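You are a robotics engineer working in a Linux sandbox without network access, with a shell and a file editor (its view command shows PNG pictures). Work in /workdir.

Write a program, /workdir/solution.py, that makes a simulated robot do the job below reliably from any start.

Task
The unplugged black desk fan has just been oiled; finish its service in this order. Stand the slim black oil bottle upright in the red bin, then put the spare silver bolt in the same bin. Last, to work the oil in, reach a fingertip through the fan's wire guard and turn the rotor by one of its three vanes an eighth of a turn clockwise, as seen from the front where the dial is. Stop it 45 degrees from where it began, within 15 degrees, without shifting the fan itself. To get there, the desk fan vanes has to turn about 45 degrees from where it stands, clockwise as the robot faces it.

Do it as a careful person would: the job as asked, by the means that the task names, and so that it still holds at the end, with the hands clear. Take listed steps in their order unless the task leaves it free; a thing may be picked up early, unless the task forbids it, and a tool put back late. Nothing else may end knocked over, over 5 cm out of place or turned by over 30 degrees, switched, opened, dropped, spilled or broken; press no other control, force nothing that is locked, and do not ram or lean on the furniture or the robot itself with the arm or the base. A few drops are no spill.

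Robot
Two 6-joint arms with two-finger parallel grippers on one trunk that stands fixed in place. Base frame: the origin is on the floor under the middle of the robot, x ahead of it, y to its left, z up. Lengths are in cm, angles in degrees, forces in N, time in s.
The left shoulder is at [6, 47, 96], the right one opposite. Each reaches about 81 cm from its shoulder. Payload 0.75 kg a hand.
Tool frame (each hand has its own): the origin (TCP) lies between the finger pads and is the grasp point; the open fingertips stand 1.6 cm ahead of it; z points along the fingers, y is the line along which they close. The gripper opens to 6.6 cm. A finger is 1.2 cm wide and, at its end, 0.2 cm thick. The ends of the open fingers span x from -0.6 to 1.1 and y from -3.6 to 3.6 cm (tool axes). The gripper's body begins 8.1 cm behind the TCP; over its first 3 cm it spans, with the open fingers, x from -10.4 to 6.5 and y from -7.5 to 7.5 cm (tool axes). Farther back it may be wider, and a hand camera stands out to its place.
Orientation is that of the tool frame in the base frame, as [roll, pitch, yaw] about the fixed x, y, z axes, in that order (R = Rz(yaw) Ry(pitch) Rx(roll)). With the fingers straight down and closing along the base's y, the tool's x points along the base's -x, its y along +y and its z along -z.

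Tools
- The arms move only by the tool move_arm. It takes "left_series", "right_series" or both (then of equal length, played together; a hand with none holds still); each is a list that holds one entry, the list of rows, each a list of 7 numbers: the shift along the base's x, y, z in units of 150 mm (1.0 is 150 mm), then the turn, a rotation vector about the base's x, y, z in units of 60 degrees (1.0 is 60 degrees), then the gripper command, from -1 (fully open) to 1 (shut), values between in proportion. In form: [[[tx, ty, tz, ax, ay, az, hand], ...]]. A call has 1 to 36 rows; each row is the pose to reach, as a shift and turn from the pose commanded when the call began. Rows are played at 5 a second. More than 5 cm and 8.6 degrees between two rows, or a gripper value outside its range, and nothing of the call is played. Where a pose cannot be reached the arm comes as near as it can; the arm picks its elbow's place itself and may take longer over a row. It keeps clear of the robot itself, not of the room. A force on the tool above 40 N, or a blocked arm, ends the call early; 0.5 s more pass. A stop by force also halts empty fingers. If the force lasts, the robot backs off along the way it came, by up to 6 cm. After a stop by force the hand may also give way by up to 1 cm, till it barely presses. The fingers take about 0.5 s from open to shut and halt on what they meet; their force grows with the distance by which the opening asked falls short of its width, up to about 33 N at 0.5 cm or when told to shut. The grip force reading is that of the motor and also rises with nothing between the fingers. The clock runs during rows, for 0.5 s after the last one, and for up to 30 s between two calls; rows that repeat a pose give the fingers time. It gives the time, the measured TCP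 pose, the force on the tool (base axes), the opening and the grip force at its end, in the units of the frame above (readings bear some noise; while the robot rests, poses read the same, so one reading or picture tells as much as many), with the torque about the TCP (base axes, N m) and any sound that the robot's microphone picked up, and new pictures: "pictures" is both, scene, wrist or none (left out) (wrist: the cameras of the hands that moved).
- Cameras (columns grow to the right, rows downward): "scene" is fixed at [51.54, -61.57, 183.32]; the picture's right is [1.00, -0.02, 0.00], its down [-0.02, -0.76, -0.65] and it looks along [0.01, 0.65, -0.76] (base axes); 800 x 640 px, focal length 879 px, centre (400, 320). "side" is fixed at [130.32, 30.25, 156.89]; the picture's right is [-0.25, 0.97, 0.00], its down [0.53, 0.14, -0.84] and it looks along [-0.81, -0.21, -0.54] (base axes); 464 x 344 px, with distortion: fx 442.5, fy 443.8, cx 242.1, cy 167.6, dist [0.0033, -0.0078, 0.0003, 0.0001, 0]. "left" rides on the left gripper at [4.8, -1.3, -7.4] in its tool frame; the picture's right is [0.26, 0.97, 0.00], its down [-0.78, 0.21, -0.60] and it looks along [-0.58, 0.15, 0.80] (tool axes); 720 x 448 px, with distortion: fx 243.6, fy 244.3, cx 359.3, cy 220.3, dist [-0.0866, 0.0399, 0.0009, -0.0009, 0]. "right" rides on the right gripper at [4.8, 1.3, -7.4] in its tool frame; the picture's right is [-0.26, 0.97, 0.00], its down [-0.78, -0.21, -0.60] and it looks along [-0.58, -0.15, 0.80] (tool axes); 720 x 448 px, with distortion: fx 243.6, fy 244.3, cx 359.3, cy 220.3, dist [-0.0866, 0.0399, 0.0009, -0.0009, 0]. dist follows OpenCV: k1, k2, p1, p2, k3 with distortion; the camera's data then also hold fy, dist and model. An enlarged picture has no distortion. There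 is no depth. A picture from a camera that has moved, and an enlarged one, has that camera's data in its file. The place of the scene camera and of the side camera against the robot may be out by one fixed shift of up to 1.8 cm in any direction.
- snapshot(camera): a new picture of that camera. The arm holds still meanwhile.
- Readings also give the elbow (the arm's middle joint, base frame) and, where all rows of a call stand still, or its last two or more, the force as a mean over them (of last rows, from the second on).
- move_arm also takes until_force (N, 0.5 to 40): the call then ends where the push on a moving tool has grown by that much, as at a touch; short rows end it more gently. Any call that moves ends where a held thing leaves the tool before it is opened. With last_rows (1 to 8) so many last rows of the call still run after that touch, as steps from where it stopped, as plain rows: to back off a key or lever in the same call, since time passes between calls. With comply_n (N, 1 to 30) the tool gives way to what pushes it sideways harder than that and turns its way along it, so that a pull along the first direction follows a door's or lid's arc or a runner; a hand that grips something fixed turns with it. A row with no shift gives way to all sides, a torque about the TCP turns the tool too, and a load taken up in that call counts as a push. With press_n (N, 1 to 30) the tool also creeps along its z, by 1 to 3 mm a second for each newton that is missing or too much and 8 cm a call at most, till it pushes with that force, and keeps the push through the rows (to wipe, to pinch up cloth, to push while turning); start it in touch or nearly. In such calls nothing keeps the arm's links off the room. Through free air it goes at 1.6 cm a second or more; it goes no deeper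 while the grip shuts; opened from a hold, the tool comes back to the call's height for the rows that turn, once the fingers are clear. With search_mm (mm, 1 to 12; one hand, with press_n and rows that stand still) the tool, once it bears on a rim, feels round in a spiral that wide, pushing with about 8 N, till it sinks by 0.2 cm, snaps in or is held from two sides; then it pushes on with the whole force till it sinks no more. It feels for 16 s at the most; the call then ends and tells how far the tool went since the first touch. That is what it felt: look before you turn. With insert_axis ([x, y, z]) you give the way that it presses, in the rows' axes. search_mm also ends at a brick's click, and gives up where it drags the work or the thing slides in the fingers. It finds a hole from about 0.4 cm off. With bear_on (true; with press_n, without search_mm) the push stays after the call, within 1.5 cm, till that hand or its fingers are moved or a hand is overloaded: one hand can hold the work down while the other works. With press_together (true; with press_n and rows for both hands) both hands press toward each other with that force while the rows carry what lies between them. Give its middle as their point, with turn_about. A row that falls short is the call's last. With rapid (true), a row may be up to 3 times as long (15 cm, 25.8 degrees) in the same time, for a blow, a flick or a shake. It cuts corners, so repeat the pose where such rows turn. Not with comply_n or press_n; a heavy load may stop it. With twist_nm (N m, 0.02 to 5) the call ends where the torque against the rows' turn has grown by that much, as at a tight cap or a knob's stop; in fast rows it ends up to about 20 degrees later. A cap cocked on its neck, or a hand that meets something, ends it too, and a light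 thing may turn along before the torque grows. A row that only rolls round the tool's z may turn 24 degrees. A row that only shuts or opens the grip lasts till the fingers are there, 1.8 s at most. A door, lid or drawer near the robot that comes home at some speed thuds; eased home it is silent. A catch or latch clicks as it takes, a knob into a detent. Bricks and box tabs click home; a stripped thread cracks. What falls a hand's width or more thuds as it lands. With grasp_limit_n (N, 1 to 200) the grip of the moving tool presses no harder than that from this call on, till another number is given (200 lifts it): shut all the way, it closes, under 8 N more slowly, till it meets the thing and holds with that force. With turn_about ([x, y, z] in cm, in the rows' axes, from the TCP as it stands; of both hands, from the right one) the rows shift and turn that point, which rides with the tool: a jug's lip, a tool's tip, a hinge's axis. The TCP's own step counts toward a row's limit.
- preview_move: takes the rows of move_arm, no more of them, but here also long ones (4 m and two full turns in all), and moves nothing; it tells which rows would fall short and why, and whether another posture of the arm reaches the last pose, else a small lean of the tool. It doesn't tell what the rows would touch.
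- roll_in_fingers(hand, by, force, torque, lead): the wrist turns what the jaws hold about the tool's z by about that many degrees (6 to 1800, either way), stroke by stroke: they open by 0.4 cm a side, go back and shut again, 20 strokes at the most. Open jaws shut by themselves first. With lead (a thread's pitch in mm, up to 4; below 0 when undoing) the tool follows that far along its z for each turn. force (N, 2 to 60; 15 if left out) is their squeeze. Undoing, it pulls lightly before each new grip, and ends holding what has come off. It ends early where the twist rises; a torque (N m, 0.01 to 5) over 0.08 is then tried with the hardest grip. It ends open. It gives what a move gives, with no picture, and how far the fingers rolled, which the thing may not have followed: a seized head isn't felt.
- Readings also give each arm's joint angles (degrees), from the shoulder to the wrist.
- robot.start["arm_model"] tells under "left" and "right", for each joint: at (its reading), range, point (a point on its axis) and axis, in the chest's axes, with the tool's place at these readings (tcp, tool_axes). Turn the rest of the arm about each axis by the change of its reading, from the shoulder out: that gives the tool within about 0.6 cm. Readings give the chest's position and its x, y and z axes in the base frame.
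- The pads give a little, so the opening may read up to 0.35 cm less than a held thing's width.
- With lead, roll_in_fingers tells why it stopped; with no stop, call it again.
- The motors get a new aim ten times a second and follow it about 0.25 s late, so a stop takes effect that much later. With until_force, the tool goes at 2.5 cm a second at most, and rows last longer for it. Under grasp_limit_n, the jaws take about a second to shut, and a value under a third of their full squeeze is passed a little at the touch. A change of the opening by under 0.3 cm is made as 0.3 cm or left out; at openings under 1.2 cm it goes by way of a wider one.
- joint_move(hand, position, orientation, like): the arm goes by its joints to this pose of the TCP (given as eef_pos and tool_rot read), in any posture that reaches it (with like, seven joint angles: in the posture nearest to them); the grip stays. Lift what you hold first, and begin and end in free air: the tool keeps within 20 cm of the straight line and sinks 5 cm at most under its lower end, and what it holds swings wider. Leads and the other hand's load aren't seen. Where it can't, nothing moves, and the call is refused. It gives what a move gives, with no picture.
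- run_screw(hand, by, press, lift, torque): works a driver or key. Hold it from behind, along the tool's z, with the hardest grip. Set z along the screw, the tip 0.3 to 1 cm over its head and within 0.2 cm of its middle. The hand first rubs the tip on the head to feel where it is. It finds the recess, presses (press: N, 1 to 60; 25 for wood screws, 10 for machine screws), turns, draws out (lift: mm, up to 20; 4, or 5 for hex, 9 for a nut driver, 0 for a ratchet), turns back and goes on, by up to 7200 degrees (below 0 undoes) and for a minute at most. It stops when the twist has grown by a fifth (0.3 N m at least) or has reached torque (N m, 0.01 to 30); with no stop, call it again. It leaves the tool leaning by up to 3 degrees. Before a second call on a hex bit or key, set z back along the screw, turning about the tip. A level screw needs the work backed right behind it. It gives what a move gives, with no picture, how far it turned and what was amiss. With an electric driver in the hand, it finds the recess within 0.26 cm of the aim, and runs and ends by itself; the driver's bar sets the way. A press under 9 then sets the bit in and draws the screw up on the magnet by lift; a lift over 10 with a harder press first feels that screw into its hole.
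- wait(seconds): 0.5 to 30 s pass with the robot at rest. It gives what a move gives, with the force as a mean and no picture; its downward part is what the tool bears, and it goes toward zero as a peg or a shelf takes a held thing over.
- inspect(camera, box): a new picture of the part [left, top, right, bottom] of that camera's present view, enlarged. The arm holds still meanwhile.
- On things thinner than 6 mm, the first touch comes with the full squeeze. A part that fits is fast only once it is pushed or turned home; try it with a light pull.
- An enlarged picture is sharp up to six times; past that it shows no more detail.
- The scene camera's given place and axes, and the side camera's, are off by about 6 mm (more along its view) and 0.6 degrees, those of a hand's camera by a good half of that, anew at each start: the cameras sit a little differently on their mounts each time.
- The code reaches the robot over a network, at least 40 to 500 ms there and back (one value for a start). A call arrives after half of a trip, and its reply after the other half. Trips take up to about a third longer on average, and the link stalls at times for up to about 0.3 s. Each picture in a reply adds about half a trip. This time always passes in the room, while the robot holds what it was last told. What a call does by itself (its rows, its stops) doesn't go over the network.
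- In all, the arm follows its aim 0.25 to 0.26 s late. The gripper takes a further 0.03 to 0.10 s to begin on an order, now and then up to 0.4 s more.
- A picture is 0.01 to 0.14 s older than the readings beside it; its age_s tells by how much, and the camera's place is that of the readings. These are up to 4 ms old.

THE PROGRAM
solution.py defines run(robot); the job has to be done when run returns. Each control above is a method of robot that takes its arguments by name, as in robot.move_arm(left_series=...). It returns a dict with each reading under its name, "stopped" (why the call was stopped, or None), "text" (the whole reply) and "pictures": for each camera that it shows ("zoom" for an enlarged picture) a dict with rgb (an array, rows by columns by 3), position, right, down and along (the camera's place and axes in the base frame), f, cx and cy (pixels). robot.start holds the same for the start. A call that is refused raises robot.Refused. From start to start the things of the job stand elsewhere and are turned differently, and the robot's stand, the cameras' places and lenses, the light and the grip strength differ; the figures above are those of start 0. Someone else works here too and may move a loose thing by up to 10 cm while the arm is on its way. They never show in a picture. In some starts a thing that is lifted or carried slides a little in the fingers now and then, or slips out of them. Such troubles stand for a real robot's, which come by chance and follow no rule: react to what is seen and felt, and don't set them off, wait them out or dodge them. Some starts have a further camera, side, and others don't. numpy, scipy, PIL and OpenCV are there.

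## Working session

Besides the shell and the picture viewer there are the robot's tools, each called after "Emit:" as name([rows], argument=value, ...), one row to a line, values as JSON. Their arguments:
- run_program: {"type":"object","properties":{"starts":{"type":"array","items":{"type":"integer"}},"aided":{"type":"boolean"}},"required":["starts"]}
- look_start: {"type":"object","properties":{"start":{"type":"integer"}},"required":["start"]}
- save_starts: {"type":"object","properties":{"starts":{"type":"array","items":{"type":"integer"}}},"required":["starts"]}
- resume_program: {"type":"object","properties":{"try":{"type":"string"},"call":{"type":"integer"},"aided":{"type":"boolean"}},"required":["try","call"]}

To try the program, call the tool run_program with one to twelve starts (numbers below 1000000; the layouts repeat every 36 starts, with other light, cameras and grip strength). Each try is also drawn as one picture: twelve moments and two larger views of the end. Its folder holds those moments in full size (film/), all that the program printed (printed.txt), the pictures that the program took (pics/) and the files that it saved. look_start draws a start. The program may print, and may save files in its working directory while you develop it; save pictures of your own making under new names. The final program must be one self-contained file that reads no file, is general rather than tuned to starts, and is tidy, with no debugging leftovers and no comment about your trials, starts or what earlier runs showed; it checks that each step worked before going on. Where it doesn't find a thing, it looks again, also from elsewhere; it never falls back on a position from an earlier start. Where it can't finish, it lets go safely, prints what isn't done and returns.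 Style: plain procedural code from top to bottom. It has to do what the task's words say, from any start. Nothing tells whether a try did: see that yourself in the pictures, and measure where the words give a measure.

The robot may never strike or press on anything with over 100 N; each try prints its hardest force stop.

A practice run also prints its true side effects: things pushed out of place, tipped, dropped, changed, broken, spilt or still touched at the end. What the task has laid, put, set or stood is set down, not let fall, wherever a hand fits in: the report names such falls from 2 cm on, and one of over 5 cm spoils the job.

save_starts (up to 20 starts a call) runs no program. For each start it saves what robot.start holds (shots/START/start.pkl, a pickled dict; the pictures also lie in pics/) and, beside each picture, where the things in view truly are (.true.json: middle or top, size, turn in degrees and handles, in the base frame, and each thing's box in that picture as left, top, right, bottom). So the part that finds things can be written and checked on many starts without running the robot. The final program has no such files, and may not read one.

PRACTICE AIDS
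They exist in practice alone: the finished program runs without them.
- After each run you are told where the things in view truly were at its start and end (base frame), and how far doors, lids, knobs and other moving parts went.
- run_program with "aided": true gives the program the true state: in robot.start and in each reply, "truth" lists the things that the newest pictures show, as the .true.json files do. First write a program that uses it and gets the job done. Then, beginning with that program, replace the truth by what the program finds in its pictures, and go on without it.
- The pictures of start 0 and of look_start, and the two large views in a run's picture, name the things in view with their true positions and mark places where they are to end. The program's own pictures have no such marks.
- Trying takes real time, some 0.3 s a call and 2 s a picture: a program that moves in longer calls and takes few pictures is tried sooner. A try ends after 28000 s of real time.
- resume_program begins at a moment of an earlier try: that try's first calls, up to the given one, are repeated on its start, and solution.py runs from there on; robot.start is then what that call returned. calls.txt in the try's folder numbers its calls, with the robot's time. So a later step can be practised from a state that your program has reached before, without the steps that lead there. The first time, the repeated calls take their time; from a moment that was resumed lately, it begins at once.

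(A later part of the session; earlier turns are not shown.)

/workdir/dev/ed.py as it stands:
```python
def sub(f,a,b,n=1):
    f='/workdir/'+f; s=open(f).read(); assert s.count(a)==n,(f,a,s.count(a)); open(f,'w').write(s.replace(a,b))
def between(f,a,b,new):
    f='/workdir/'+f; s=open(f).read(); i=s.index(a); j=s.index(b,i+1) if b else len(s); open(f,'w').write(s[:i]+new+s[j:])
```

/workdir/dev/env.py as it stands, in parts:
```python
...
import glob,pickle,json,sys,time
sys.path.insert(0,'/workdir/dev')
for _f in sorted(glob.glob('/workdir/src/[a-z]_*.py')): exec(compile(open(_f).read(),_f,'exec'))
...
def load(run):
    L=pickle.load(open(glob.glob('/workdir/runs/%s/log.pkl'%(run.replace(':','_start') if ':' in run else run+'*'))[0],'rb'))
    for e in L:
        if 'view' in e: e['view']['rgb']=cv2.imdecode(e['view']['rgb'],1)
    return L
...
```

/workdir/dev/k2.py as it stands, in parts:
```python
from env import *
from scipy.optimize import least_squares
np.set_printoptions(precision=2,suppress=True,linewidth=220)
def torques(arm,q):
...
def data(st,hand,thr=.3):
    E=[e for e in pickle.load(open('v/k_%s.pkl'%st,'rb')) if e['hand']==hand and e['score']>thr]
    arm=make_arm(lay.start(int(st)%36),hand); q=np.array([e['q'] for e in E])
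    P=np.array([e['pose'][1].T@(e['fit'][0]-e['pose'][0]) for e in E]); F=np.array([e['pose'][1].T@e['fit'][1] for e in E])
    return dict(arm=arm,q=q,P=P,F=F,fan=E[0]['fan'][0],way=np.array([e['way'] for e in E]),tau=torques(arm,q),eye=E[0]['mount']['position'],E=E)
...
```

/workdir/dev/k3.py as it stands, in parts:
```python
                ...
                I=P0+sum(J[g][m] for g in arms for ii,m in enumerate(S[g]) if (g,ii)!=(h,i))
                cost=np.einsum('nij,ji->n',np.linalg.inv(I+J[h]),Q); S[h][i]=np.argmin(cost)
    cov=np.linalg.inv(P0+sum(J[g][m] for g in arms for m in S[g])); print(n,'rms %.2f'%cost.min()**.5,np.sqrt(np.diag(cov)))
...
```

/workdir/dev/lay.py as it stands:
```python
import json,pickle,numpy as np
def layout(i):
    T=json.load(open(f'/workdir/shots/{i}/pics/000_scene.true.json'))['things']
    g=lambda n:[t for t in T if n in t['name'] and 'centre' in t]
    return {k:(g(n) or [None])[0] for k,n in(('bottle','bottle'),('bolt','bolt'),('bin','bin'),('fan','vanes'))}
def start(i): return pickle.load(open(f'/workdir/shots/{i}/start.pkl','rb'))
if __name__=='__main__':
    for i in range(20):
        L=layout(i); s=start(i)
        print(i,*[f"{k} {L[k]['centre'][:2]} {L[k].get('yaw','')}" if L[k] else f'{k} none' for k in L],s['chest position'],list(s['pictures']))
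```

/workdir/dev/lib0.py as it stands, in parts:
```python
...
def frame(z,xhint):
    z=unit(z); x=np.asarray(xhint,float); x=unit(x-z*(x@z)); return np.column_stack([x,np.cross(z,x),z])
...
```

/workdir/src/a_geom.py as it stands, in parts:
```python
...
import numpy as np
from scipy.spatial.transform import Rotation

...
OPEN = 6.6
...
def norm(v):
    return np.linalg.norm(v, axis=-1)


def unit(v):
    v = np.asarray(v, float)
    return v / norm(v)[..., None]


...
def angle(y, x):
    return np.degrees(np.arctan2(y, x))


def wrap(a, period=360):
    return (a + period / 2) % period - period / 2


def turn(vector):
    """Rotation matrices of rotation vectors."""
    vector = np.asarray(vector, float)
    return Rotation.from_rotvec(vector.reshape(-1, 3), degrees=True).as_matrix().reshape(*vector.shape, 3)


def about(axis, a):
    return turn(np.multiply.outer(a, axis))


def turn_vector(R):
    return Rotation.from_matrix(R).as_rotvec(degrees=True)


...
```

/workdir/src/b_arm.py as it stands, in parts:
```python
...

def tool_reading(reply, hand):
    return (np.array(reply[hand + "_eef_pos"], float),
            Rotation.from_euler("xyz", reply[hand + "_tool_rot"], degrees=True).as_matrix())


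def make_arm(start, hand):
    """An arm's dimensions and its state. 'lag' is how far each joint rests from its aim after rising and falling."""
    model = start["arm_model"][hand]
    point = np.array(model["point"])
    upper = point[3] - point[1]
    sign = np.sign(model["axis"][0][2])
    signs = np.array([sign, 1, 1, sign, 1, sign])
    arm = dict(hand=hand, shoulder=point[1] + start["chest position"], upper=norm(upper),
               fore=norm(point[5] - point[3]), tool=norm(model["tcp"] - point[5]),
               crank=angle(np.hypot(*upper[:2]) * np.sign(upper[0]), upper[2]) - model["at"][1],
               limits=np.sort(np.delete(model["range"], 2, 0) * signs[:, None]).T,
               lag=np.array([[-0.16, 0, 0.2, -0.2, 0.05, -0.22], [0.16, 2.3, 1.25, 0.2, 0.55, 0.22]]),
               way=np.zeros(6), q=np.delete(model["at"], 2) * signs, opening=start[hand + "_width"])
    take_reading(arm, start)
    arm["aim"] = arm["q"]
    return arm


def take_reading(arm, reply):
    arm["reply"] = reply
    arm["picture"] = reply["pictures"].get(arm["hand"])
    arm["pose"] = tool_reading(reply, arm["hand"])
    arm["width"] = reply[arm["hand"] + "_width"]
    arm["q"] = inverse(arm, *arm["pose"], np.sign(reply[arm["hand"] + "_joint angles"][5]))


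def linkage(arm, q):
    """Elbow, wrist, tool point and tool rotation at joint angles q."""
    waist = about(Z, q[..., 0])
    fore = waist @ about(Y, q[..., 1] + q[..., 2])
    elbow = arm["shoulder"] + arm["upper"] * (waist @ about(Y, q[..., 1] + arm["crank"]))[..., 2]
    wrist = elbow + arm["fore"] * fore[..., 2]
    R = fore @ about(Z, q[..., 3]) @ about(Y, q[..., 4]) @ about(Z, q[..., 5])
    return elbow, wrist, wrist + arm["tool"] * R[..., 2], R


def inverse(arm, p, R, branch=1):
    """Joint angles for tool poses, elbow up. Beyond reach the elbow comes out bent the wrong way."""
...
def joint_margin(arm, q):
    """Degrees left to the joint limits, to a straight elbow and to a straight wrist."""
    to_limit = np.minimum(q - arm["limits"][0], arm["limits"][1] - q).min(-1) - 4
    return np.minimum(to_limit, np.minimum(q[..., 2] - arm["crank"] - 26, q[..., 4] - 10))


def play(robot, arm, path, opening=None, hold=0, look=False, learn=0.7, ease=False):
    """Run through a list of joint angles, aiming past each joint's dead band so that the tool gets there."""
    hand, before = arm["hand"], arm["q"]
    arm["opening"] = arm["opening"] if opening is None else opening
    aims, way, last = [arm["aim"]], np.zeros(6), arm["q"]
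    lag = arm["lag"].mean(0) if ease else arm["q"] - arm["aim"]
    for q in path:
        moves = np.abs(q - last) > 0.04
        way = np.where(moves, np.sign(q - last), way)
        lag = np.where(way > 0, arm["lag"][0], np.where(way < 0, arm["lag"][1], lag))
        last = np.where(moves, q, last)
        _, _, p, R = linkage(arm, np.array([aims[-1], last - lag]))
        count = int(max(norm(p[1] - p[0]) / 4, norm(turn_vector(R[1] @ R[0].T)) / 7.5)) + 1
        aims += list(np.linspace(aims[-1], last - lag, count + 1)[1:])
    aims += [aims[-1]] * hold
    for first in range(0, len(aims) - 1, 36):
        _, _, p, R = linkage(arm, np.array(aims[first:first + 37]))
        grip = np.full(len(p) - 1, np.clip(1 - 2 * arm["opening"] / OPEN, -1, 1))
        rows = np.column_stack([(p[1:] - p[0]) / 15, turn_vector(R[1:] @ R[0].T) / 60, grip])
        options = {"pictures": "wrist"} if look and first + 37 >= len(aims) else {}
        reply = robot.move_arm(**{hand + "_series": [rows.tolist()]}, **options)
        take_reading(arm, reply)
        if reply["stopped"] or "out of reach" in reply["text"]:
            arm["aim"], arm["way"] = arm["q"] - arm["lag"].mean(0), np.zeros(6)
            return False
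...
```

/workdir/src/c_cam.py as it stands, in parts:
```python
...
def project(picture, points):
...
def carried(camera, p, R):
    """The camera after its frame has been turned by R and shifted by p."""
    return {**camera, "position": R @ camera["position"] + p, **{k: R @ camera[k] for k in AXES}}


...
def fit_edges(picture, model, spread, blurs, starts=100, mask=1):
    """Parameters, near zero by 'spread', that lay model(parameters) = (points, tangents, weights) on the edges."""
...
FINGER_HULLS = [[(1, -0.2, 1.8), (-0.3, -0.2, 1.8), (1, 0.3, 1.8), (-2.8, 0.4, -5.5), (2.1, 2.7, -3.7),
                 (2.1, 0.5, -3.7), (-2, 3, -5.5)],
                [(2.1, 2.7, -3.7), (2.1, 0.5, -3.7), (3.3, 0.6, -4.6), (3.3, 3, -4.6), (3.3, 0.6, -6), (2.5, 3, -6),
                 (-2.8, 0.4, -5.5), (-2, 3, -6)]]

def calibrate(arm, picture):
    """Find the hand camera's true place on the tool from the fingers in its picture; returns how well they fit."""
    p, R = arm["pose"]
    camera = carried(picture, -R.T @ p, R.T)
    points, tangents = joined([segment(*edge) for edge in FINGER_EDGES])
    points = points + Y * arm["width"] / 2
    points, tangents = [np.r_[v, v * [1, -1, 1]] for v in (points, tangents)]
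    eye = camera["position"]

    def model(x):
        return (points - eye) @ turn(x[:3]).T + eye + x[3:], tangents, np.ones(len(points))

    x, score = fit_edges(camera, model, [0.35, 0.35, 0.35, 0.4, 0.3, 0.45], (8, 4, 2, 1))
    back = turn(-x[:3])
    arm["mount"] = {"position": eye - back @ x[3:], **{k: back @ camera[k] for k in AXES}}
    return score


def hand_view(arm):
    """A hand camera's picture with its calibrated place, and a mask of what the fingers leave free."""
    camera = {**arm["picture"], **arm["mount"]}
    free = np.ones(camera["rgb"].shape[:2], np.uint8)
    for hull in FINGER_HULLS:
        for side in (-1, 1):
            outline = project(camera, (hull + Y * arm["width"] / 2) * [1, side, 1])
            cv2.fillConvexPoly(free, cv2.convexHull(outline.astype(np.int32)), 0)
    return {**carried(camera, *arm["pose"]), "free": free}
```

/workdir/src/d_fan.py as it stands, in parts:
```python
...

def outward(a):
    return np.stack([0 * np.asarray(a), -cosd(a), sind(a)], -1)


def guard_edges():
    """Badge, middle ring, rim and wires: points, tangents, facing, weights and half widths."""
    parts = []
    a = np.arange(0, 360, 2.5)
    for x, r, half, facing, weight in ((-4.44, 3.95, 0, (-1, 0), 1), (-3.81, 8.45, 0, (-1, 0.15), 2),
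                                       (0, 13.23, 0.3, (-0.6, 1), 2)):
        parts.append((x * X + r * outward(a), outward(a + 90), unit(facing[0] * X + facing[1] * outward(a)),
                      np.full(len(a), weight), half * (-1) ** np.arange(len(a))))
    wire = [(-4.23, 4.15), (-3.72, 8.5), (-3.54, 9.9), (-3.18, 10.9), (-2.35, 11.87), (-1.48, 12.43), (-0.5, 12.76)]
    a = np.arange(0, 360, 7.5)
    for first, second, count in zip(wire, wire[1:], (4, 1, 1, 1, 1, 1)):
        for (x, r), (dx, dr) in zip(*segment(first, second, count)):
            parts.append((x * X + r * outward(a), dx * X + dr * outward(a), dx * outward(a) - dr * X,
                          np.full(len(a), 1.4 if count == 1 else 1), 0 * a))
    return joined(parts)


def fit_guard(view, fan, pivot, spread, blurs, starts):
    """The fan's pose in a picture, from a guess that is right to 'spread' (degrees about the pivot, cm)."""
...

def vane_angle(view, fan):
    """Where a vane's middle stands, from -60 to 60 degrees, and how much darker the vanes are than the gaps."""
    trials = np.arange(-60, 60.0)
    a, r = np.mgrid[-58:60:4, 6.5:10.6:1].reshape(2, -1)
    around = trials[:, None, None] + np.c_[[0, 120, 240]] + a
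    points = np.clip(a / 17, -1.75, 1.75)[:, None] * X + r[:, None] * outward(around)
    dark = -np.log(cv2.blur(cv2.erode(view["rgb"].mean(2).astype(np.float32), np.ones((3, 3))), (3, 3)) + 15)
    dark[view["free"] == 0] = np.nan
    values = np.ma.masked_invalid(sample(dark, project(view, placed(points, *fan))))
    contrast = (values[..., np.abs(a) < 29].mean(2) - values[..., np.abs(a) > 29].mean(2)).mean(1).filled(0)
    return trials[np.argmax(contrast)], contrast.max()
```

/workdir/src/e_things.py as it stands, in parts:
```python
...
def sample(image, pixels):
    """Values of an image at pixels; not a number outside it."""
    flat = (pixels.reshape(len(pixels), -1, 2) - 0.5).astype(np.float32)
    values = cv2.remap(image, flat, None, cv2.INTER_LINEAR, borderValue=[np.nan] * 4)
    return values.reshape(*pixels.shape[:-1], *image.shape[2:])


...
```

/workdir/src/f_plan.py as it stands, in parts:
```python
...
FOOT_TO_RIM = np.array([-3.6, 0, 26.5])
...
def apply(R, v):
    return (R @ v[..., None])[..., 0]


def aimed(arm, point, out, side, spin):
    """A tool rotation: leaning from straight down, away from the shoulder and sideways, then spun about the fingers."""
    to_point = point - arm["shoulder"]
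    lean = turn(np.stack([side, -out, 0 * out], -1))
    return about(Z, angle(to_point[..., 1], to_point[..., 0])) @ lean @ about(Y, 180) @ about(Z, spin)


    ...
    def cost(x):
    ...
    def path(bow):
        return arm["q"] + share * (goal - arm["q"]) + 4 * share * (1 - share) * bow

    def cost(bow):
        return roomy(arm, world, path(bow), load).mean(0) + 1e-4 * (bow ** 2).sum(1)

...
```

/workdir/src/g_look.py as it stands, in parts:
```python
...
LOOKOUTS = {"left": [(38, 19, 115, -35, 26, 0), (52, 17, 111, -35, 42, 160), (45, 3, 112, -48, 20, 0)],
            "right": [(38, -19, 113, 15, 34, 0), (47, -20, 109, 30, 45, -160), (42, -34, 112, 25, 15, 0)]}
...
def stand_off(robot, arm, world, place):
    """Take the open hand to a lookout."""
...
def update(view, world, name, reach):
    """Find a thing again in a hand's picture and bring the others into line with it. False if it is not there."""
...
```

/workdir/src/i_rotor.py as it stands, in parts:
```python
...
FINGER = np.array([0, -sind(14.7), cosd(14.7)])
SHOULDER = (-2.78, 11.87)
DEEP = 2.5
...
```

```bash
cd /workdir && mkdir -p old && cp -r src old/src_021 && cat > /tmp/e1.py <<'EOF'
import sys; sys.path.insert(0,'/workdir/dev')
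from ed import *
# ---- arms: joint offsets
between('src/b_arm.py','def tool_reading','def linkage','''def make_arm(start, hand):
    """An arm's dimensions and its state. 'offset' is what has to be added to each joint's reading to make it true,
    and 'lag' how far the joint rests from its aim after rising and after falling."""
    model = start["arm_model"][hand]
    point = np.array(model["point"])
    upper = point[3] - point[1]
    sign = np.sign(model["axis"][0][2])
    signs = np.array([sign, 1, 1, sign, 1, sign])
    arm = dict(hand=hand, shoulder=point[1] + start["chest position"], upper=norm(upper),
               fore=norm(point[5] - point[3]), tool=norm(model["tcp"] - point[5]),
               crank=angle(np.hypot(*upper[:2]) * np.sign(upper[0]), upper[2]) - model["at"][1],
               limits=np.sort(np.delete(model["range"], 2, 0) * signs[:, None]).T, offset=np.zeros(6),
               lag=np.array([[-0.16, 0, 0.2, -0.2, 0.05, -0.22], [0.16, 2.3, 1.25, 0.2, 0.55, 0.22]]),
               way=np.zeros(6), opening=start[hand + "_width"])
    take_reading(arm, start)
    arm["aim"] = arm["q"]
    return arm


def take_reading(arm, reply):
    p, rotation, joints, arm["width"] = (reply[arm["hand"] + key] for key in ("_eef_pos", "_tool_rot", "_joint angles", "_width"))
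    R = Rotation.from_euler("xyz", rotation, degrees=True).as_matrix()
    arm["q"] = inverse(arm, np.array(p, float), R, 1 if joints[5] > 0 else -1) + arm["offset"]
    arm["pose"] = linkage(arm, arm["q"])[2:]


''')
sub('src/b_arm.py','''    to_limit = np.minimum(q - arm''','''    q = q - arm["offset"]
    to_limit = np.minimum(q - arm''')
sub('src/b_arm.py','def play(robot, arm, path, opening=None, hold=0, look=False, learn=0.7, ease=False):','''def grip_command(arm):
    return float(np.clip(1 - 2 * arm["opening"] / OPEN, -1, 1))


def play(robot, arm, path, opening=None, hold=0, learn=0.7, ease=False):''')
between('src/b_arm.py','        _, _, p, R = linkage(arm, np.array(aims[first','        take_reading(arm, reply)','''        _, _, p, R = linkage(arm, np.array(aims[first:first + 37]) - arm["offset"])
        rows = np.column_stack([(p[1:] - p[0]) / 15, turn_vector(R[1:] @ R[0].T) / 60, [grip_command(arm)] * (len(p) - 1)])
        reply = robot.move_arm(**{hand + "_series": [rows.tolist()]})
''')
# ---- cameras
sub('src/c_cam.py','''def calibrate(arm, picture):
    """Find the hand camera's true place on the tool from the fingers in its picture; returns how well they fit."""''','''def find_mount(arm, picture):
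    """Find the hand camera's true place on the tool from the fingers in its picture."""''')
sub('src/c_cam.py','x, score = fit_edges(camera, model','x, _ = fit_edges(camera, model')
sub('src/c_cam.py','''    return score


def hand_view''','''

def hand_view''')
between('src/c_cam.py','def hand_view',None,'''def tool_view(arm, picture):
    """A hand camera's picture with its true place on the tool, and a mask of what the fingers leave free."""
    view = {**picture, **arm["mount"], "free": np.ones(picture["rgb"].shape[:2], np.uint8)}
    for hull in FINGER_HULLS:
        for side in (-1, 1):
            outline = project(view, (hull + Y * arm["width"] / 2) * [1, side, 1])
            cv2.fillConvexPoly(view["free"], cv2.convexHull(outline.astype(np.int32)), 0)
    return view


def take_picture(robot, arm):
    """Let the arm settle and take a picture with its camera, in the tool frame."""
    reply = robot.move_arm(**{arm["hand"] + "_series": [[[0] * 6 + [grip_command(arm)]]]}, pictures="wrist")
    take_reading(arm, reply)
    return tool_view(arm, reply["pictures"][arm["hand"]])


def look(robot, arm):
    view = take_picture(robot, arm)
    return carried(view, *arm["pose"])


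''')
# ---- guard scale
sub('src/d_fan.py','''((-4.44, 3.95, 0, (-1, 0), 1), (-3.81, 8.45, 0, (-1, 0.15), 2),
                                       (0, 13.23, 0.3, (-0.6, 1), 2))''','''((-4.38, 3.9, 0, (-1, 0), 1), (-3.76, 8.34, 0, (-1, 0.15), 2),
                                       (0, 13.06, 0.3, (-0.6, 1), 2))''')
sub('src/d_fan.py','[(-4.23, 4.15), (-3.72, 8.5), (-3.54, 9.9), (-3.18, 10.9), (-2.35, 11.87), (-1.48, 12.43), (-0.5, 12.76)]','[(-4.18, 4.1), (-3.67, 8.39), (-3.49, 9.77), (-3.14, 10.76), (-2.32, 11.72), (-1.46, 12.27), (-0.49, 12.6)]')
sub('src/i_rotor.py','SHOULDER = (-2.78, 11.87)','SHOULDER = (-2.77, 11.69)')
sub('src/a_geom.py','from scipy.spatial','from scipy.optimize import least_squares\nfrom scipy.spatial')
EOF
python3 /tmp/e1.py
cat > dev/k4.py <<'EOF'
"""refit guards of run 022 in the tool frame with the rescaled model; also keep bin/bottle truth"""
from env import *
for st in sys.argv[1:]:
    L=load('022:'+st); K=pickle.load(open('v/k_%s.pkl'%st,'rb')); out=[]
    import k2
    for hand in('left','right'):
        D=k2.data(st,hand,.35); x,r=k2.fit(D,(0,0,0)); print(st,hand,x[:6],x[24:].round(2))
        for e in L:
            if e['hand']!=hand: continue
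            p,R=e['pose']; v=carried(e['view'],-R.T@p,R.T); _,_,p,R=linkage(D['arm'],e['q']+x[:6])
            g=((e['fan'][0]+x[30:33]-p)@R,R.T); f,s=fit_guard(v,g,g[0],(2,.7),(4,2.5,1.5,1),300)
            out.append(dict(hand=hand,q=e['q'],view=v,guard=f,score=s,truth=e['truth'],fan=e['fan'],best=x[:6]))
        print(' '.join('%d'%(100*e['score']) for e in out if e['hand']==hand))
    pickle.dump(out,open('v/kk_%s.pkl'%st,'wb'))
EOF
cd /workdir && (python3 dev/k4.py 0 3 > /tmp/k4a.txt 2>&1 &) ; python3 dev/k4.py 10; sleep 25; cat /tmp/k4a.txt
```

```text
10 left [ 1.33 -0.48  0.49 -3.81 -2.33 -1.89] [ 0.02  0.1   0.    0.15 -0.1  -0.06  0.89  0.   -0.07 -1.29]
40 41 43 43 40 45 42 50 41 50 34 46 44 44 54 44 49 47 50 54
10 right [-0.5  -0.32  0.37  1.71  0.92  1.97] [ 0.18  0.42 -0.01 -0.13  0.07 -0.06 -0.32  0.01 -0.16 -1.16]
41 42 53 48 54 42 38 50 42 40 48 61 34 30 46 48 57 51 36 47
0 left [ 1.23 -0.31  0.57 -3.48 -0.76  1.  ] [ 0.05  0.39  0.02 -0.   -0.02 -0.09  0.21 -0.   -0.15 -1.53]
50 51 38 55 42 46 42 37 55 46 23 46 40 46 64 47 45 67 50 53
0 right [-0.59  0.12 -0.35  1.59 -0.01  2.79] [-0.14  0.13  0.02 -0.05  0.   -0.01  0.16  0.05  0.01 -1.49]
39 50 40 45 44 41 51 37 32 43 44 40 34 41 42 48 49 41 45 54
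3 left [ 0.53 -0.17  0.56 -1.5   0.52  2.89] [-0.02  0.31  0.04  0.01 -0.06 -0.14 -0.05 -0.   -0.61 -1.27]
48 41 44 42 44 33 41 43 44 41 29 54 49 41 55 40 42 36 43 38
3 right [-4.02 -0.11 -0.25 10.02 -2.18 -1.27] [ 0.14  0.61 -0.05 -0.12  0.11 -0.12  1.23  0.09 -0.14 -1.32]
45 33 54 37 42 46 20 14 13 49 64 48 38 46 45 71 47 16 38 35
```

```bash
cd /workdir && cat > dev/k5.py <<'EOF'
from env import *
np.set_printoptions(precision=2,suppress=True,linewidth=220)
def data(st,hand,thr=.35):
    E=[e for e in pickle.load(open('v/kk_%s.pkl'%st,'rb')) if e['hand']==hand and e['score']>thr]
    return dict(arm=make_arm(lay.start(int(st)%36),hand),q=np.array([e['q'] for e in E]),P=np.array([e['guard'][0] for e in E]),F=np.array([e['guard'][1] for e in E]),fan=E[0]['fan'][0],eye=E[0]['view']['position'],E=E)
SIG=dict(d=[4]*6,dp=[4]*6,base=[1]*3,tilt=[1]*2,mrot=[.4]*3,mpos=[.15]*3,link=[.5]*3,scale=[.5],tcp=[1]*3,gain=[2]*6)
def unpack(x,keys):
    o={k:np.zeros(len(v)) for k,v in SIG.items()}; i=0
    for k in keys: o[k]=x[i:i+len(SIG[k])]; i+=len(SIG[k])
    return o
def resid(D,x,keys):
    o=unpack(x,keys); arm=dict(D['arm']); 
    for k,v in zip(('upper','fore','tool'),o['link']): arm[k]=arm[k]+v
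    q=D['q']+o['d']+o['gain']/100*(D['q']-D['q'].mean(0))
    R=linkage(arm,q)[3]; p=linkage(arm,q+o['dp'])[2]+o['base']; T=turn(np.r_[o['tilt'],0]); p=(p-arm['shoulder'])@T.T+arm['shoulder']; R=T@R
    P=((D['P']-D['eye'])*(1+o['scale']/100))@turn(o['mrot']).T+D['eye']+o['mpos']+o['tcp']; F=R@turn(o['mrot'])@D['F']
    rv=np.c_[wrap(-np.degrees(np.arctan2(F[:,1,2],F[:,2,2])),7.5),-np.degrees(F[:,2,0]),np.degrees(F[:,1,0])]
    return np.c_[p+apply(R,P)-D['fan'],rv]
def fit(D,keys):
    S=np.concatenate([SIG[k] for k in keys]); x=0*S
    for w in(0,1): x=least_squares(lambda x:np.r_[(resid(D,x,keys)/[.15,.15,.15,.6/(w+1e-9),.7,.7]).ravel(),x/S],x,loss='soft_l1').x
    return x,resid(D,x,keys)
if __name__=='__main__':
  for keys in (('d',),('d','base'),('d','dp'),('d','base','mrot'),('d','base','mrot','mpos','scale'),('d','base','mrot','tcp','tilt','link','gain')):
    print(keys)
    for st in('0','3','10'):
      for hand in('left','right'):
        D=data(st,hand); x,r=fit(D,keys); o=unpack(x,keys); print('  ',st,hand[0],len(r),np.sqrt((r**2).mean(0)),*[o[k].round(1) for k in keys[:3]])
EOF
python3 dev/k5.py
```

```text
('d',)
   0 l 19 [0.19 0.23 0.21 0.37 0.55 0.89] [ 1.1 -0.8  1.1 -3.5 -0.8  1. ]
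   0 r 18 [0.21 0.16 0.21 0.91 1.27 0.85] [-0.6 -0.2  0.   1.6 -0.   2.8]
   3 l 18 [0.29 0.23 0.21 0.7  1.06 1.42] [ 0.5 -0.6  0.7 -1.4  0.5  2.9]
   3 r 15 [0.63 0.42 0.37 0.76 1.3  1.15] [-3.7 -1.8  1.6 10.2 -2.3 -1.4]
   10 l 19 [0.32 0.3  0.36 0.5  0.72 1.12] [ 0.9 -1.9  2.1 -4.  -2.4 -1.9]
   10 r 18 [0.17 0.25 0.21 0.78 1.31 1.03] [-0.7  0.2 -0.4  1.6  0.9  1.9]
('d', 'base')
   0 l 19 [0.17 0.2  0.16 0.34 0.47 0.88] [ 1.2  0.4  0.2 -3.5 -0.7  1. ] [-0.4  0.2  0.7]
   0 r 18 [0.17 0.15 0.15 0.81 1.45 0.84] [-0.4  0.  -0.6  1.5 -0.   2.7] [-0.1 -0.3 -0.3]
   3 l 18 [0.28 0.24 0.21 0.38 0.77 1.42] [ 0.6  0.3  0.5 -1.5  0.5  2.8] [-0.2  0.1  1.4]
   3 r 15 [0.19 0.17 0.17 0.79 1.28 1.1 ] [-3.5  0.4 -0.5  9.9 -2.1 -1.4] [-1.1 -0.7  0.4]
   10 l 19 [0.21 0.2  0.24 0.48 0.77 0.98] [ 1.5  0.1  0.2 -3.7 -2.3 -2. ] [-1.2  0.   0.5]
   10 r 18 [0.16 0.24 0.22 0.85 1.07 1.03] [-0.5 -0.   0.3  1.7  0.9  1.9] [ 0.3 -0.   0.4]
('d', 'dp')
   0 l 19 [0.2  0.23 0.21 0.36 0.51 0.87] [ 1.1 -0.3  0.6 -3.6 -0.9  1.1] [ 0.  -0.5  0.4  0.4  0.4 -0. ]
   0 r 18 [0.19 0.17 0.21 0.84 1.28 0.83] [-0.7 -0.2 -0.1  1.5 -0.3  2.8] [ 0.3  0.1  0.1  0.2  0.7 -0. ]
   3 l 18 [0.22 0.23 0.19 0.43 0.77 1.48] [ 1.   0.3  0.4 -1.6  0.5  2.8] [-0.7 -0.8 -0.6  0.3 -0.1 -0. ]
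   3 r 15 [0.6  0.41 0.37 0.78 1.43 1.1 ] [-3.9 -0.8  0.6  9.6 -2.5 -1.1] [ 0.4 -0.8  0.6  1.7  0.8  0. ]
   10 l 19 [0.27 0.27 0.3  0.63 0.69 0.93] [ 1.4 -0.9  0.8 -4.  -2.9 -1.8] [-0.9 -0.5  1.2  0.5  1.5  0. ]
   10 r 18 [0.15 0.25 0.21 0.84 1.08 1.05] [-0.7  0.3 -0.   1.6  1.   1.9] [ 0.1 -0.1 -0.4 -0.2 -0.1 -0. ]
('d', 'base', 'mrot')
   0 l 19 [0.09 0.16 0.06 0.32 0.44 0.74] [ 1.3  0.2  0.4 -3.5 -0.8  1. ] [-0.5  0.2  0.7] [0.1 0.4 0. ]
   0 r 18 [0.15 0.17 0.12 0.84 1.37 0.83] [-0.4  0.  -0.5  1.5 -0.   2.8] [-0.1 -0.3 -0.2] [-0.1  0.2 -0.1]
   3 l 18 [0.19 0.23 0.18 0.38 0.79 1.4 ] [ 0.7  0.4  0.3 -1.5  0.5  2.8] [-0.4  0.1  1.4] [0.  0.3 0.1]
   3 r 15 [0.17 0.19 0.11 0.8  1.21 1.07] [-3.6  0.3 -0.5  9.9 -2.2 -1.3] [-1.3 -0.6  0.4] [ 0.   0.3 -0.1]
   10 l 19 [0.17 0.17 0.19 0.48 0.76 0.99] [ 1.5  0.1  0.1 -3.8 -2.3 -2. ] [-1.3  0.   0.5] [0.1 0.2 0.1]
   10 r 18 [0.13 0.25 0.18 0.85 1.03 1.  ] [-0.5 -0.2  0.4  1.7  0.9  2.1] [ 0.3 -0.   0.3] [ 0.2  0.2 -0.3]
('d', 'base', 'mrot', 'mpos', 'scale')
   0 l 19 [0.09 0.15 0.06 0.32 0.45 0.74] [ 1.3  0.1  0.4 -3.5 -0.7  1. ] [-0.4  0.1  0.6] [0.1 0.4 0. ]
   0 r 18 [0.14 0.16 0.12 0.85 1.37 0.83] [-0.4 -0.  -0.5  1.5 -0.   2.7] [-0.1 -0.3 -0.2] [-0.   0.3 -0. ]
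   3 l 18 [0.2  0.23 0.16 0.36 0.78 1.41] [ 0.7  0.4  0.4 -1.5  0.6  2.9] [-0.2 -0.   1.4] [-0.   0.2  0.1]
   3 r 15 [0.18 0.17 0.11 0.82 1.17 1.05] [-3.7  0.4 -0.5  9.9 -2.2 -1.4] [-1.4 -0.6  0.4] [ 0.1  0.4 -0. ]
   10 l 19 [0.16 0.17 0.17 0.48 0.77 1.  ] [ 1.5 -0.1  0.3 -3.8 -2.3 -1.9] [-1.1 -0.1  0.5] [-0.   0.1  0. ]
   10 r 18 [0.12 0.26 0.17 0.85 1.03 0.97] [-0.5 -0.2  0.4  1.7  0.9  2. ] [ 0.3 -0.1  0.3] [ 0.2  0.4 -0. ]
('d', 'base', 'mrot', 'tcp', 'tilt', 'link', 'gain')
   0 l 19 [0.07 0.15 0.04 0.31 0.41 0.7 ] [ 1.3 -0.2  0.8 -3.4 -0.8  1.1] [-0.4 -0.   0.7] [0.1 0.4 0. ]
   0 r 18 [0.14 0.15 0.06 0.68 0.94 0.84] [-0.4 -0.7 -0.6  1.5  0.1  2.6] [-0.5 -0.4  0.7] [-0.   0.3  0. ]
   3 l 18 [0.17 0.17 0.09 0.35 0.7  1.4 ] [ 0.7 -0.4  0.7 -1.4  0.3  3. ] [-0.3 -0.2  1.4] [-0.1  0.3  0. ]
   3 r 15 [0.16 0.14 0.1  0.73 0.89 1.1 ] [-3.6  0.1 -0.7  9.9 -2.1 -1.7] [-1.5 -0.5  1.1] [ 0.   0.3 -0. ]
   10 l 19 [0.18 0.13 0.15 0.46 0.65 0.83] [ 1.6 -0.7  1.  -3.6 -2.7 -1.8] [-1.5 -0.1  0.4] [ 0.   0.2 -0. ]
   10 r 18 [0.11 0.26 0.16 0.74 0.73 0.99] [-0.5 -0.4  0.1  1.7  1.   1.9] [ 0.1 -0.   0.8] [0.2 0.4 0. ]
```

```bash
cd /workdir && cat > dev/k6.py <<'EOF'
from k5 import *
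import itertools
SIG.update(d=[2,.5,.5,5,2.5,3],base=[1,.6,1])
keys=('d','base'); S=np.concatenate([SIG[k] for k in keys])
def sub_(D,i): return {**D,**{k:D[k][list(i)] for k in('q','P','F')}}
def fitw(D,roll,ori):
    x=0*S
    for w in(0,roll): x=least_squares(lambda x:np.r_[(resid(D,x,keys)/[.18,.18,.18,.8/(w+1e-9),ori,ori]).ravel(),x/S],x,loss='soft_l1').x
    return x
T={}
for st in('0','3','10'):
  for hand in('left','right'):
    D=data(st,hand); D['P']=(D['P']-D['eye'])@turn([0,.3,0]).T+D['eye']; D['F']=turn([0,.3,0])@D['F']
    xb=fitw(D,1,1.2); J=np.stack([(resid(D,xb+.01*e,keys)-resid(D,xb,keys))/.01 for e in np.eye(9)],-1)
    I=np.einsum('nij,nik->njk',J/np.c_[[.18,.18,.18,.8,1.2,1.2]],J/np.c_[[.18,.18,.18,.8,1.2,1.2]]); Q=np.einsum('nij,nik->jk',J[:,:3],J[:,:3])/len(J)
    arm=D['arm']; W=[]
    for (x,y) in ([(56,10),(62,12),(64,20),(53,0)] if hand=='left' else [(53,-3),(55,-15),(54,-26)]):
        for out,spin in((25,0),(50,0),(35,150)):
            P=np.array([x,y,89.]); W.append(inverse(arm,P,aimed(arm,P,np.array(out*1.),np.array(0.),np.array(spin*1.))))
    W=np.array(W); tcp=lambda x:linkage(arm,W+x[:6])[2]+x[6:]
    line='%s %s raw %.2f'%(st,hand[0],np.sqrt((norm(tcp(xb)-tcp(0*xb))**2).mean()))
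    for n in(3,4,5,6):
        C=list(itertools.combinations(range(len(J)),n)); C=np.array(C); c=np.einsum('nij,ji->n',np.linalg.inv(I[C].sum(1)+np.diag(1/S**2)),Q)
        for roll in(0,1):
            E=[]
            for i in C[np.argsort(c)[:12]]:
                x=fitw(sub_(D,i),roll,1.2); rest=[k for k in range(len(J)) if k not in i]
                E.append((np.sqrt((norm(resid(sub_(D,rest),x,keys)[:,:3])**2).mean()),np.sqrt((norm(tcp(x)-tcp(xb))**2).mean())))
            line+=' | %d%s %.2f %.2f'%(n,'r'*roll,*np.mean(E,0))
    print(line)
EOF
time python3 dev/k6.py
```

```text
0 l raw 0.91 | 3 0.27 0.18 | 3r 0.26 0.16 | 4 0.27 0.16 | 4r 0.26 0.12 | 5 0.26 0.12 | 5r 0.26 0.11 | 6 0.24 0.07 | 6r 0.24 0.06
0 r raw 0.41 | 3 0.40 0.28 | 3r 0.36 0.20 | 4 0.35 0.21 | 4r 0.33 0.17 | 5 0.36 0.21 | 5r 0.34 0.15 | 6 0.34 0.21 | 6r 0.33 0.15
3 l raw 0.85 | 3 0.54 0.51 | 3r 0.53 0.39 | 4 0.53 0.43 | 4r 0.49 0.26 | 5 0.42 0.35 | 5r 0.41 0.20 | 6 0.39 0.35 | 6r 0.38 0.20
3 r raw 2.65 | 3 0.40 0.21 | 3r 0.40 0.21 | 4 0.35 0.18 | 4r 0.35 0.17 | 5 0.34 0.16 | 5r 0.33 0.15 | 6 0.33 0.12 | 6r 0.32 0.11
10 l raw 1.08 | 3 0.44 0.28 | 3r 0.43 0.30 | 4 0.45 0.25 | 4r 0.45 0.25 | 5 0.44 0.23 | 5r 0.43 0.23 | 6 0.43 0.18 | 6r 0.43 0.18
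10 r raw 0.56 | 3 0.49 0.23 | 3r 0.49 0.25 | 4 0.43 0.17 | 4r 0.42 0.17 | 5 0.45 0.16 | 5r 0.44 0.15 | 6 0.43 0.15 | 6r 0.42 0.13
real	0m18.688s
user	0m18.371s
sys	0m0.468s
```

```bash
cd /workdir && cat > dev/k3.py <<'EOF'
from env import *
import itertools
s=lay.start(0); arms={h:make_arm(s,h) for h in('left','right')}
for h,a in arms.items(): find_mount(a,s['pictures'][h])
FAN=np.array([69.3,-20,111.5]); rnd=np.random.default_rng(0)
def pose_of(c,fan=FAN):
    d=fan-c[...,:3]; return c[...,:3],about(Z,c[...,3]+angle(d[...,1],d[...,0]))@about(Y,180-c[...,4])@about(Z,c[...,5])
pts=np.r_[12*outward(np.arange(0,360,30.)),6*outward(np.arange(0,360,60.))]-3*X
def jac(arm,q):
    el,wr,p,R=linkage(arm,q); waist=about(Z,q[...,0]); fore=waist@about(Y,q[...,1]+q[...,2]); r4=fore@about(Z,q[...,3])
    ax=np.stack([Z+0*p,waist[...,1],waist[...,1],fore[...,2],r4[...,1],R[...,2]],-2); at=np.stack([arm['shoulder']+0*p,arm['shoulder']+0*p,el,wr,wr,wr],-2)
    return ax,at,p,R
REST={'left':(38,19,115,-35,26,0),'right':(38,-19,113,15,34,0)}
for k,(h,arm) in enumerate(arms.items()):
    cam=tool_view(arm,s['pictures'][h]); free=cv2.erode(cam['free'],np.ones((25,25),np.uint8)).astype(np.float32)
    c=rnd.uniform([30,-48 if k else 2,104,-70,20,-135],[47,-6 if k else 20,124,70,125,135],(500000,6)).round(); c[:,3:]=(c[:,3:]/5).round()*5
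    for dy in(-5,5,0):
        fan=FAN+dy*Y; p,R=pose_of(c,fan); q=inverse(arm,p,R); ok=(joint_margin(arm,q)>10)&(q[:,2]-arm['crank']>58)&(np.abs(q[:,3])<110); c=c[ok]; q=q[ok]; p,R=p[ok],R[ok]
        eye=p+R@cam['position']; d=fan-eye; L=(fan+pts-p[:,None])@R
        seen=(np.nan_to_num(np.concatenate([sample(free,project(cam,L[i:i+20000])) for i in range(0,len(L),20000)]))*((L-cam['position'])@cam['along']>5)).mean(1)
        wr=linkage(arm,q)[1]
        ok=(seen>.72)&(unit(d)[:,0]>.62)&(norm(d)<48)&(wr[:,2]>104)&(eye[:,2]>104)&((p+R@[-9,0,-11])[:,2]>103); c,q,d=c[ok],q[ok],d[ok]
    print(h,len(c))
    ax,at,p,R=jac(arm,q); j=np.zeros((len(c),6,9)); j[:,:3,:6]=np.swapaxes(np.cross(ax,FAN-at),1,2)*np.pi/180; j[:,3:,:6]=np.swapaxes(ax,1,2); j[:,:3,6:]=np.eye(3)
    u=unit(d); Wp=((np.eye(3)-u[:,:,None]*u[:,None])/.17+u[:,:,None]*u[:,None]/.25)*(36/norm(d))[:,None,None]
    j[:,:3]=Wp@j[:,:3]; j[:,3:]/=np.array([.8,1.2,1.2])[:,None]; J=np.swapaxes(j,1,2)@j; W=[]
    for (x,y) in ([(56,10),(62,12),(64,20),(53,0)] if k==0 else [(53,-3),(55,-15),(54,-26)]):
        for out,spin in((25,0),(50,0),(35,150)):
            P=np.array([x,y,89.]); ax,at,p,R=jac(arm,inverse(arm,P,aimed(arm,P,np.array(out*1.),np.array(0.),np.array(spin*1.))))
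            w=np.zeros((6,9)); w[:3,:6]=np.cross(ax,p-at).T*np.pi/180; w[3:,:6]=ax.T*.15; w[:3,6:]=np.eye(3); W.append(w)
    W=np.array(W); Q=(np.swapaxes(W,1,2)@W).mean(0); P0=np.diag(1/np.array([2,.5,.5,5,2.5,3,1,.6,1])**2)
    n=5; S=list(rnd.integers(len(J),size=n))
    for it in range(6):
        for i in range(n):
            I=P0+sum(J[m] for ii,m in enumerate(S) if ii!=i); cost=np.einsum('nij,ji->n',np.linalg.inv(I+J),Q); S[i]=np.argmin(cost)
    cov=np.linalg.inv(P0+sum(J[m] for m in S)); print(n,'rms %.2f'%cost.min()**.5,np.sqrt(np.diag(cov)))
    r=REST[h]; q0=inverse(arm,np.array(r[:3],float),about(Z,r[3])@about(Y,180-r[4])@about(Z,r[5])); w=np.array([2,2,2,1,1,.6])
    S=min(itertools.permutations(S),key=lambda S:norm(np.diff(np.r_[[q0],q[list(S)],[q0]],axis=0)*w).sum())
    for m in S: print(' ',tuple(int(v) for v in c[m]),q[m].round(),'dist %.0f'%norm(d[m]))
EOF
time python3 dev/k3.py
```

```text
left 866
5 rms 0.35 [0.35 0.36 0.39 0.19 0.14 0.21 0.44 0.39 0.46]
  (43, 3, 107, -60, 85, -75) [-31.  29.  82. -92.  70.  35.] dist 43
  (46, 2, 104, -25, 45, -15) [-42.  23.  73. -26.  45.  23.] dist 41
  (46, 3, 124, 0, 75, -20) [-49.   9.  73.  11.  24. -31.] dist 42
  (46, 3, 124, 0, 75, -20) [-49.   9.  73.  11.  24. -31.] dist 42
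  (45, 6, 107, 60, 90, 75) [-67.  33.  77.  94.  80. -36.] dist 44
right 32397
5 rms 0.24 [0.37 0.31 0.3  0.12 0.14 0.22 0.23 0.41 0.28]
  (45, -18, 124, 70, 90, 120) [ 20.  -6. 101.  95.  46.  23.] dist 35
  (47, -46, 116, 20, 85, 60) [-27.   6.  98.  83.  95. -45.] dist 44
  (46, -32, 116, 5, 25, -100) [  18.   -1.   75.    6.   81. -114.] dist 32
  (46, -24, 105, -60, 75, -75) [ 54.  26.  83. -71.  98.  38.] dist 33
  (47, -10, 112, 15, 95, -35) [  62.   24.   87. -102.   74.   79.] dist 31
real	0m5.005s
user	0m4.549s
sys	0m0.665s
```

```bash
cd /workdir && sed -i 's/(unit(d)\[:,0\]>.62)&(norm(d)<48)/(unit(d)[:,0]>.56)\&(norm(d)<55)/; s/(np.abs(q\[:,3\])<110)/(np.abs(q[:,3])<115)/; s/\[47,-6 if k else 20,124,70,125,135\],(500000,6)/[47,-6 if k else 16,124,70,125,165],(900000,6)/; s/104,-70,20,-135\]/104,-70,20,-165]/' dev/k3.py && python3 dev/k3.py
```

```text
left 28526
5 rms 0.34 [0.35 0.36 0.37 0.18 0.13 0.24 0.44 0.39 0.43]
  (32, 3, 108, 45, 85, 70) [-82.  31.  77.  84.  94. -38.] dist 52
  (46, 4, 124, 25, 85, -150) [-59.  12.  75.  78.  39. 131.] dist 43
  (47, 2, 123, -5, 75, 10) [-47.  12.  71.  -7.  23.  17.] dist 40
  (46, 6, 105, -50, 65, -65) [-28.  27.  75. -68.  67.  28.] dist 43
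  (46, 4, 110, -55, 100, -90) [ -28.   34.   77. -106.   78.   25.] dist 42
right 84925
5 rms 0.24 [0.37 0.31 0.27 0.13 0.12 0.23 0.23 0.41 0.28]
  (47, -23, 113, 20, 25, 15) [31.  7. 71. -1. 77. 18.] dist 31
  (47, -47, 112, 15, 70, 115) [-27.   4.  99.  70.  88.  12.] dist 42
  (47, -19, 120, 65, 90, 95) [ 18.  -4. 106. 102.  46. -12.] dist 32
  (47, -33, 124, -35, 85, 145) [  36.  -18.  109.  -84.   41. -129.] dist 36
  (46, -14, 109, -10, 90, 125) [  62.   27.   85.  -91.   87. -123.] dist 31
```

```bash
cd /workdir && mv src/h_carry.py src/i_carry.py && mv src/i_rotor.py src/j_rotor.py && cat > src/h_true.py <<'EOF'
# ---------------------------------------------------------------- calibrating the arms on the fan's guard
# The errors are nine for each arm (six joints and the shoulder's place) and three for the fan (x, y and its turn).

ERROR_SIZES = np.array([2, 0.5, 0.5, 5, 2.5, 3, 1, 0.6, 1] * 2 + [4, 4, 3])
ARM_ERRORS = {"left": slice(0, 9), "right": slice(9, 18)}

# Places from which a hand camera looks at the guard, in unlike postures. Headings count from the way to the fan.
GUARD_VIEWS = {"left": [(32, 3, 108, 45, 85, 70), (46, 4, 124, 25, 85, -150), (47, 2, 123, -5, 75, 10),
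                        (46, 6, 105, -50, 65, -65), (46, 4, 110, -55, 100, -90)],
               "right": [(47, -23, 113, 20, 25, 15), (47, -47, 112, 15, 70, 115), (47, -19, 120, 65, 90, 95),
                         (47, -33, 124, -35, 85, 145), (46, -14, 109, -10, 90, 125)]}


def expected_guard(sight, errors):
    """The guard's pose in the tool frame, if the readings have these errors."""
    error = errors[ARM_ERRORS[sight["arm"]["hand"]]]
    p, R = linkage(sight["arm"], sight["q"] + error[:6])[2:]
    return (sight["rim"] + errors[18:] * [1, 1, 0] - p - error[6:]) @ R, R.T @ about(Z, errors[20])


def misfit(sight, errors, with_roll=True):
    """How far the guard is seen from where it is expected, in units of the usual scatter."""
    p, R = expected_guard(sight, errors)
    twist = turn_vector(R.T @ sight["guard"][1])
    return np.r_[(sight["guard"][0] - p) / 0.2, with_roll * wrap(twist[0], WIRE_PITCH) / 0.8, twist[1:] / 1.2]


def explain_sights(sights):
    """The errors that account for the sights of the guard, or None if too few of them agree."""
    errors, agreed = 0 * ERROR_SIZES, []
    for pivot_share in (1, 0, 0.5, 1):
        for k, sight in enumerate(sights):
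            if k not in agreed:
                guess = expected_guard(sight, errors)
                pivot = guess[0] + pivot_share * (sight["view"]["position"] - guess[0])
                guard, score = find_guard(sight["view"], guess, pivot)
                if score > sight["score"]:
                    sight.update(guard=guard, score=score)
        clear = [k for k, sight in enumerate(sights) if sight["score"] > 0.3]
        for with_roll in (False, True):
            errors = least_squares(lambda x: np.concatenate([misfit(sights[k], x, with_roll) for k in clear] + [x / ERROR_SIZES]),
                                   errors, loss="cauchy" if with_roll else "soft_l1", f_scale=2).x
        agreed = [k for k in clear if norm(misfit(sights[k], errors)) < 6]
        if len(agreed) == len(sights):
            break
    hands = [sights[k]["arm"]["hand"] for k in agreed]
    return errors if min(map(hands.count, ARM_ERRORS)) >= 3 else None


def calibrate_arms(robot, arms, world):
    """Correct both arms' readings, so that they and the fan agree. False if the guard was not seen well enough."""
    rim, sights = world["foot"][0] + FOOT_TO_RIM, []
    for hand, arm in arms.items():
        for x, y, z, facing, tilt, spin in GUARD_VIEWS[hand]:
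            stand_off(robot, arms, arm, world, (x, y, z, facing + angle(rim[1] - y, rim[0] - x), tilt, spin))
            sights.append(dict(view=take_picture(robot, arm), q=arm["q"], arm=arm, rim=rim, score=0))
        stand_off(robot, arms, arm, world, LOOKOUTS[hand][0])
    errors = explain_sights(sights)
    if errors is None:
        return False
    for hand, arm in arms.items():
        joints, shift = np.split(errors[ARM_ERRORS[hand]], [6])
        arm.update(offset=joints, shift=shift, shoulder=arm["shoulder"] + shift, q=arm["q"] + joints, aim=arm["aim"] + joints)
        arm["pose"] = linkage(arm, arm["q"])[2:]
    return True


EOF
cat > /tmp/e2.py <<'EOF'
import sys; sys.path.insert(0,'/workdir/dev')
from ed import *
import numpy as np
from scipy.spatial.transform import Rotation
sub('src/b_arm.py','''    """An arm's dimensions and its state. 'offset' is what has to be added to each joint's reading to make it true,
    and 'lag' how far the joint rests from its aim after rising and after falling."""''','''    """An arm's dimensions and its state. 'offset' and 'shift' make the readings of its joints and of its place true;
    'lag' is how far each joint rests from its aim after rising and after falling."""''')
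sub('src/b_arm.py','''.T, offset=np.zeros(6),
''','''.T,
               offset=np.zeros(6), shift=np.zeros(3),
''')
sub('src/b_arm.py','inverse(arm, np.array(p, float), R,','inverse(arm, p + arm["shift"], R,')
sub('src/d_fan.py','''def outward(a):''','''WIRE_PITCH = 7.5


def outward(a):''')
sub('src/d_fan.py','a = np.arange(0, 360, 7.5)','a = np.arange(0, 360, WIRE_PITCH)')
sub('src/d_fan.py','''def vane_angle''','''def find_guard(view, fan, pivot):
    """The same from a rough guess."""
    fan, _ = fit_guard(view, fan, pivot, (4, 2), (14, 9, 5, 3), 700)
    return fit_guard(view, fan, fan[0], (3, 0.7), (4, 2.5, 1.5, 1), 300)


def vane_angle''')
E=[((0.81, 0, 1.6), (-0.16, 0, 1.57), 12), ((0.81, 0.18, 1.6), (1.7, 2.08, -2.72), 30),
                ((-0.16, -0.02, 1.57), (-2.41, 0.62, -4.72), 30), ((0.2, 0.17, -0.15), (-1.7, 0.7, -5.55), 15),
                ((-1.7, 0.7, -5.55), (0.28, 0.73, -5.53), 10), ((0.2, 0.17, -0.15), (0.8, 0.49, -3.22), 10)]
eye=np.array([4.8,0,-7.4]); R=Rotation.from_rotvec([0,.3,0],degrees=True).as_matrix()
f=lambda p:tuple(float(v) for v in (R@(np.array(p)-eye)+eye).round(2))
print([(f(a),f(b),n) for a,b,n in E])
EOF
python3 /tmp/e2.py
```

```text
[((0.86, 0.0, 1.62), (-0.11, 0.0, 1.6), 12), ((0.86, 0.18, 1.62), (1.72, 2.08, -2.7), 30), ((-0.11, -0.02, 1.6), (-2.4, 0.62, -4.68), 30), ((0.24, 0.17, -0.13), (-1.69, 0.7, -5.52), 15), ((-1.69, 0.7, -5.52), (0.29, 0.73, -5.51), 10), ((0.24, 0.17, -0.13), (0.82, 0.49, -3.2), 10)]
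```

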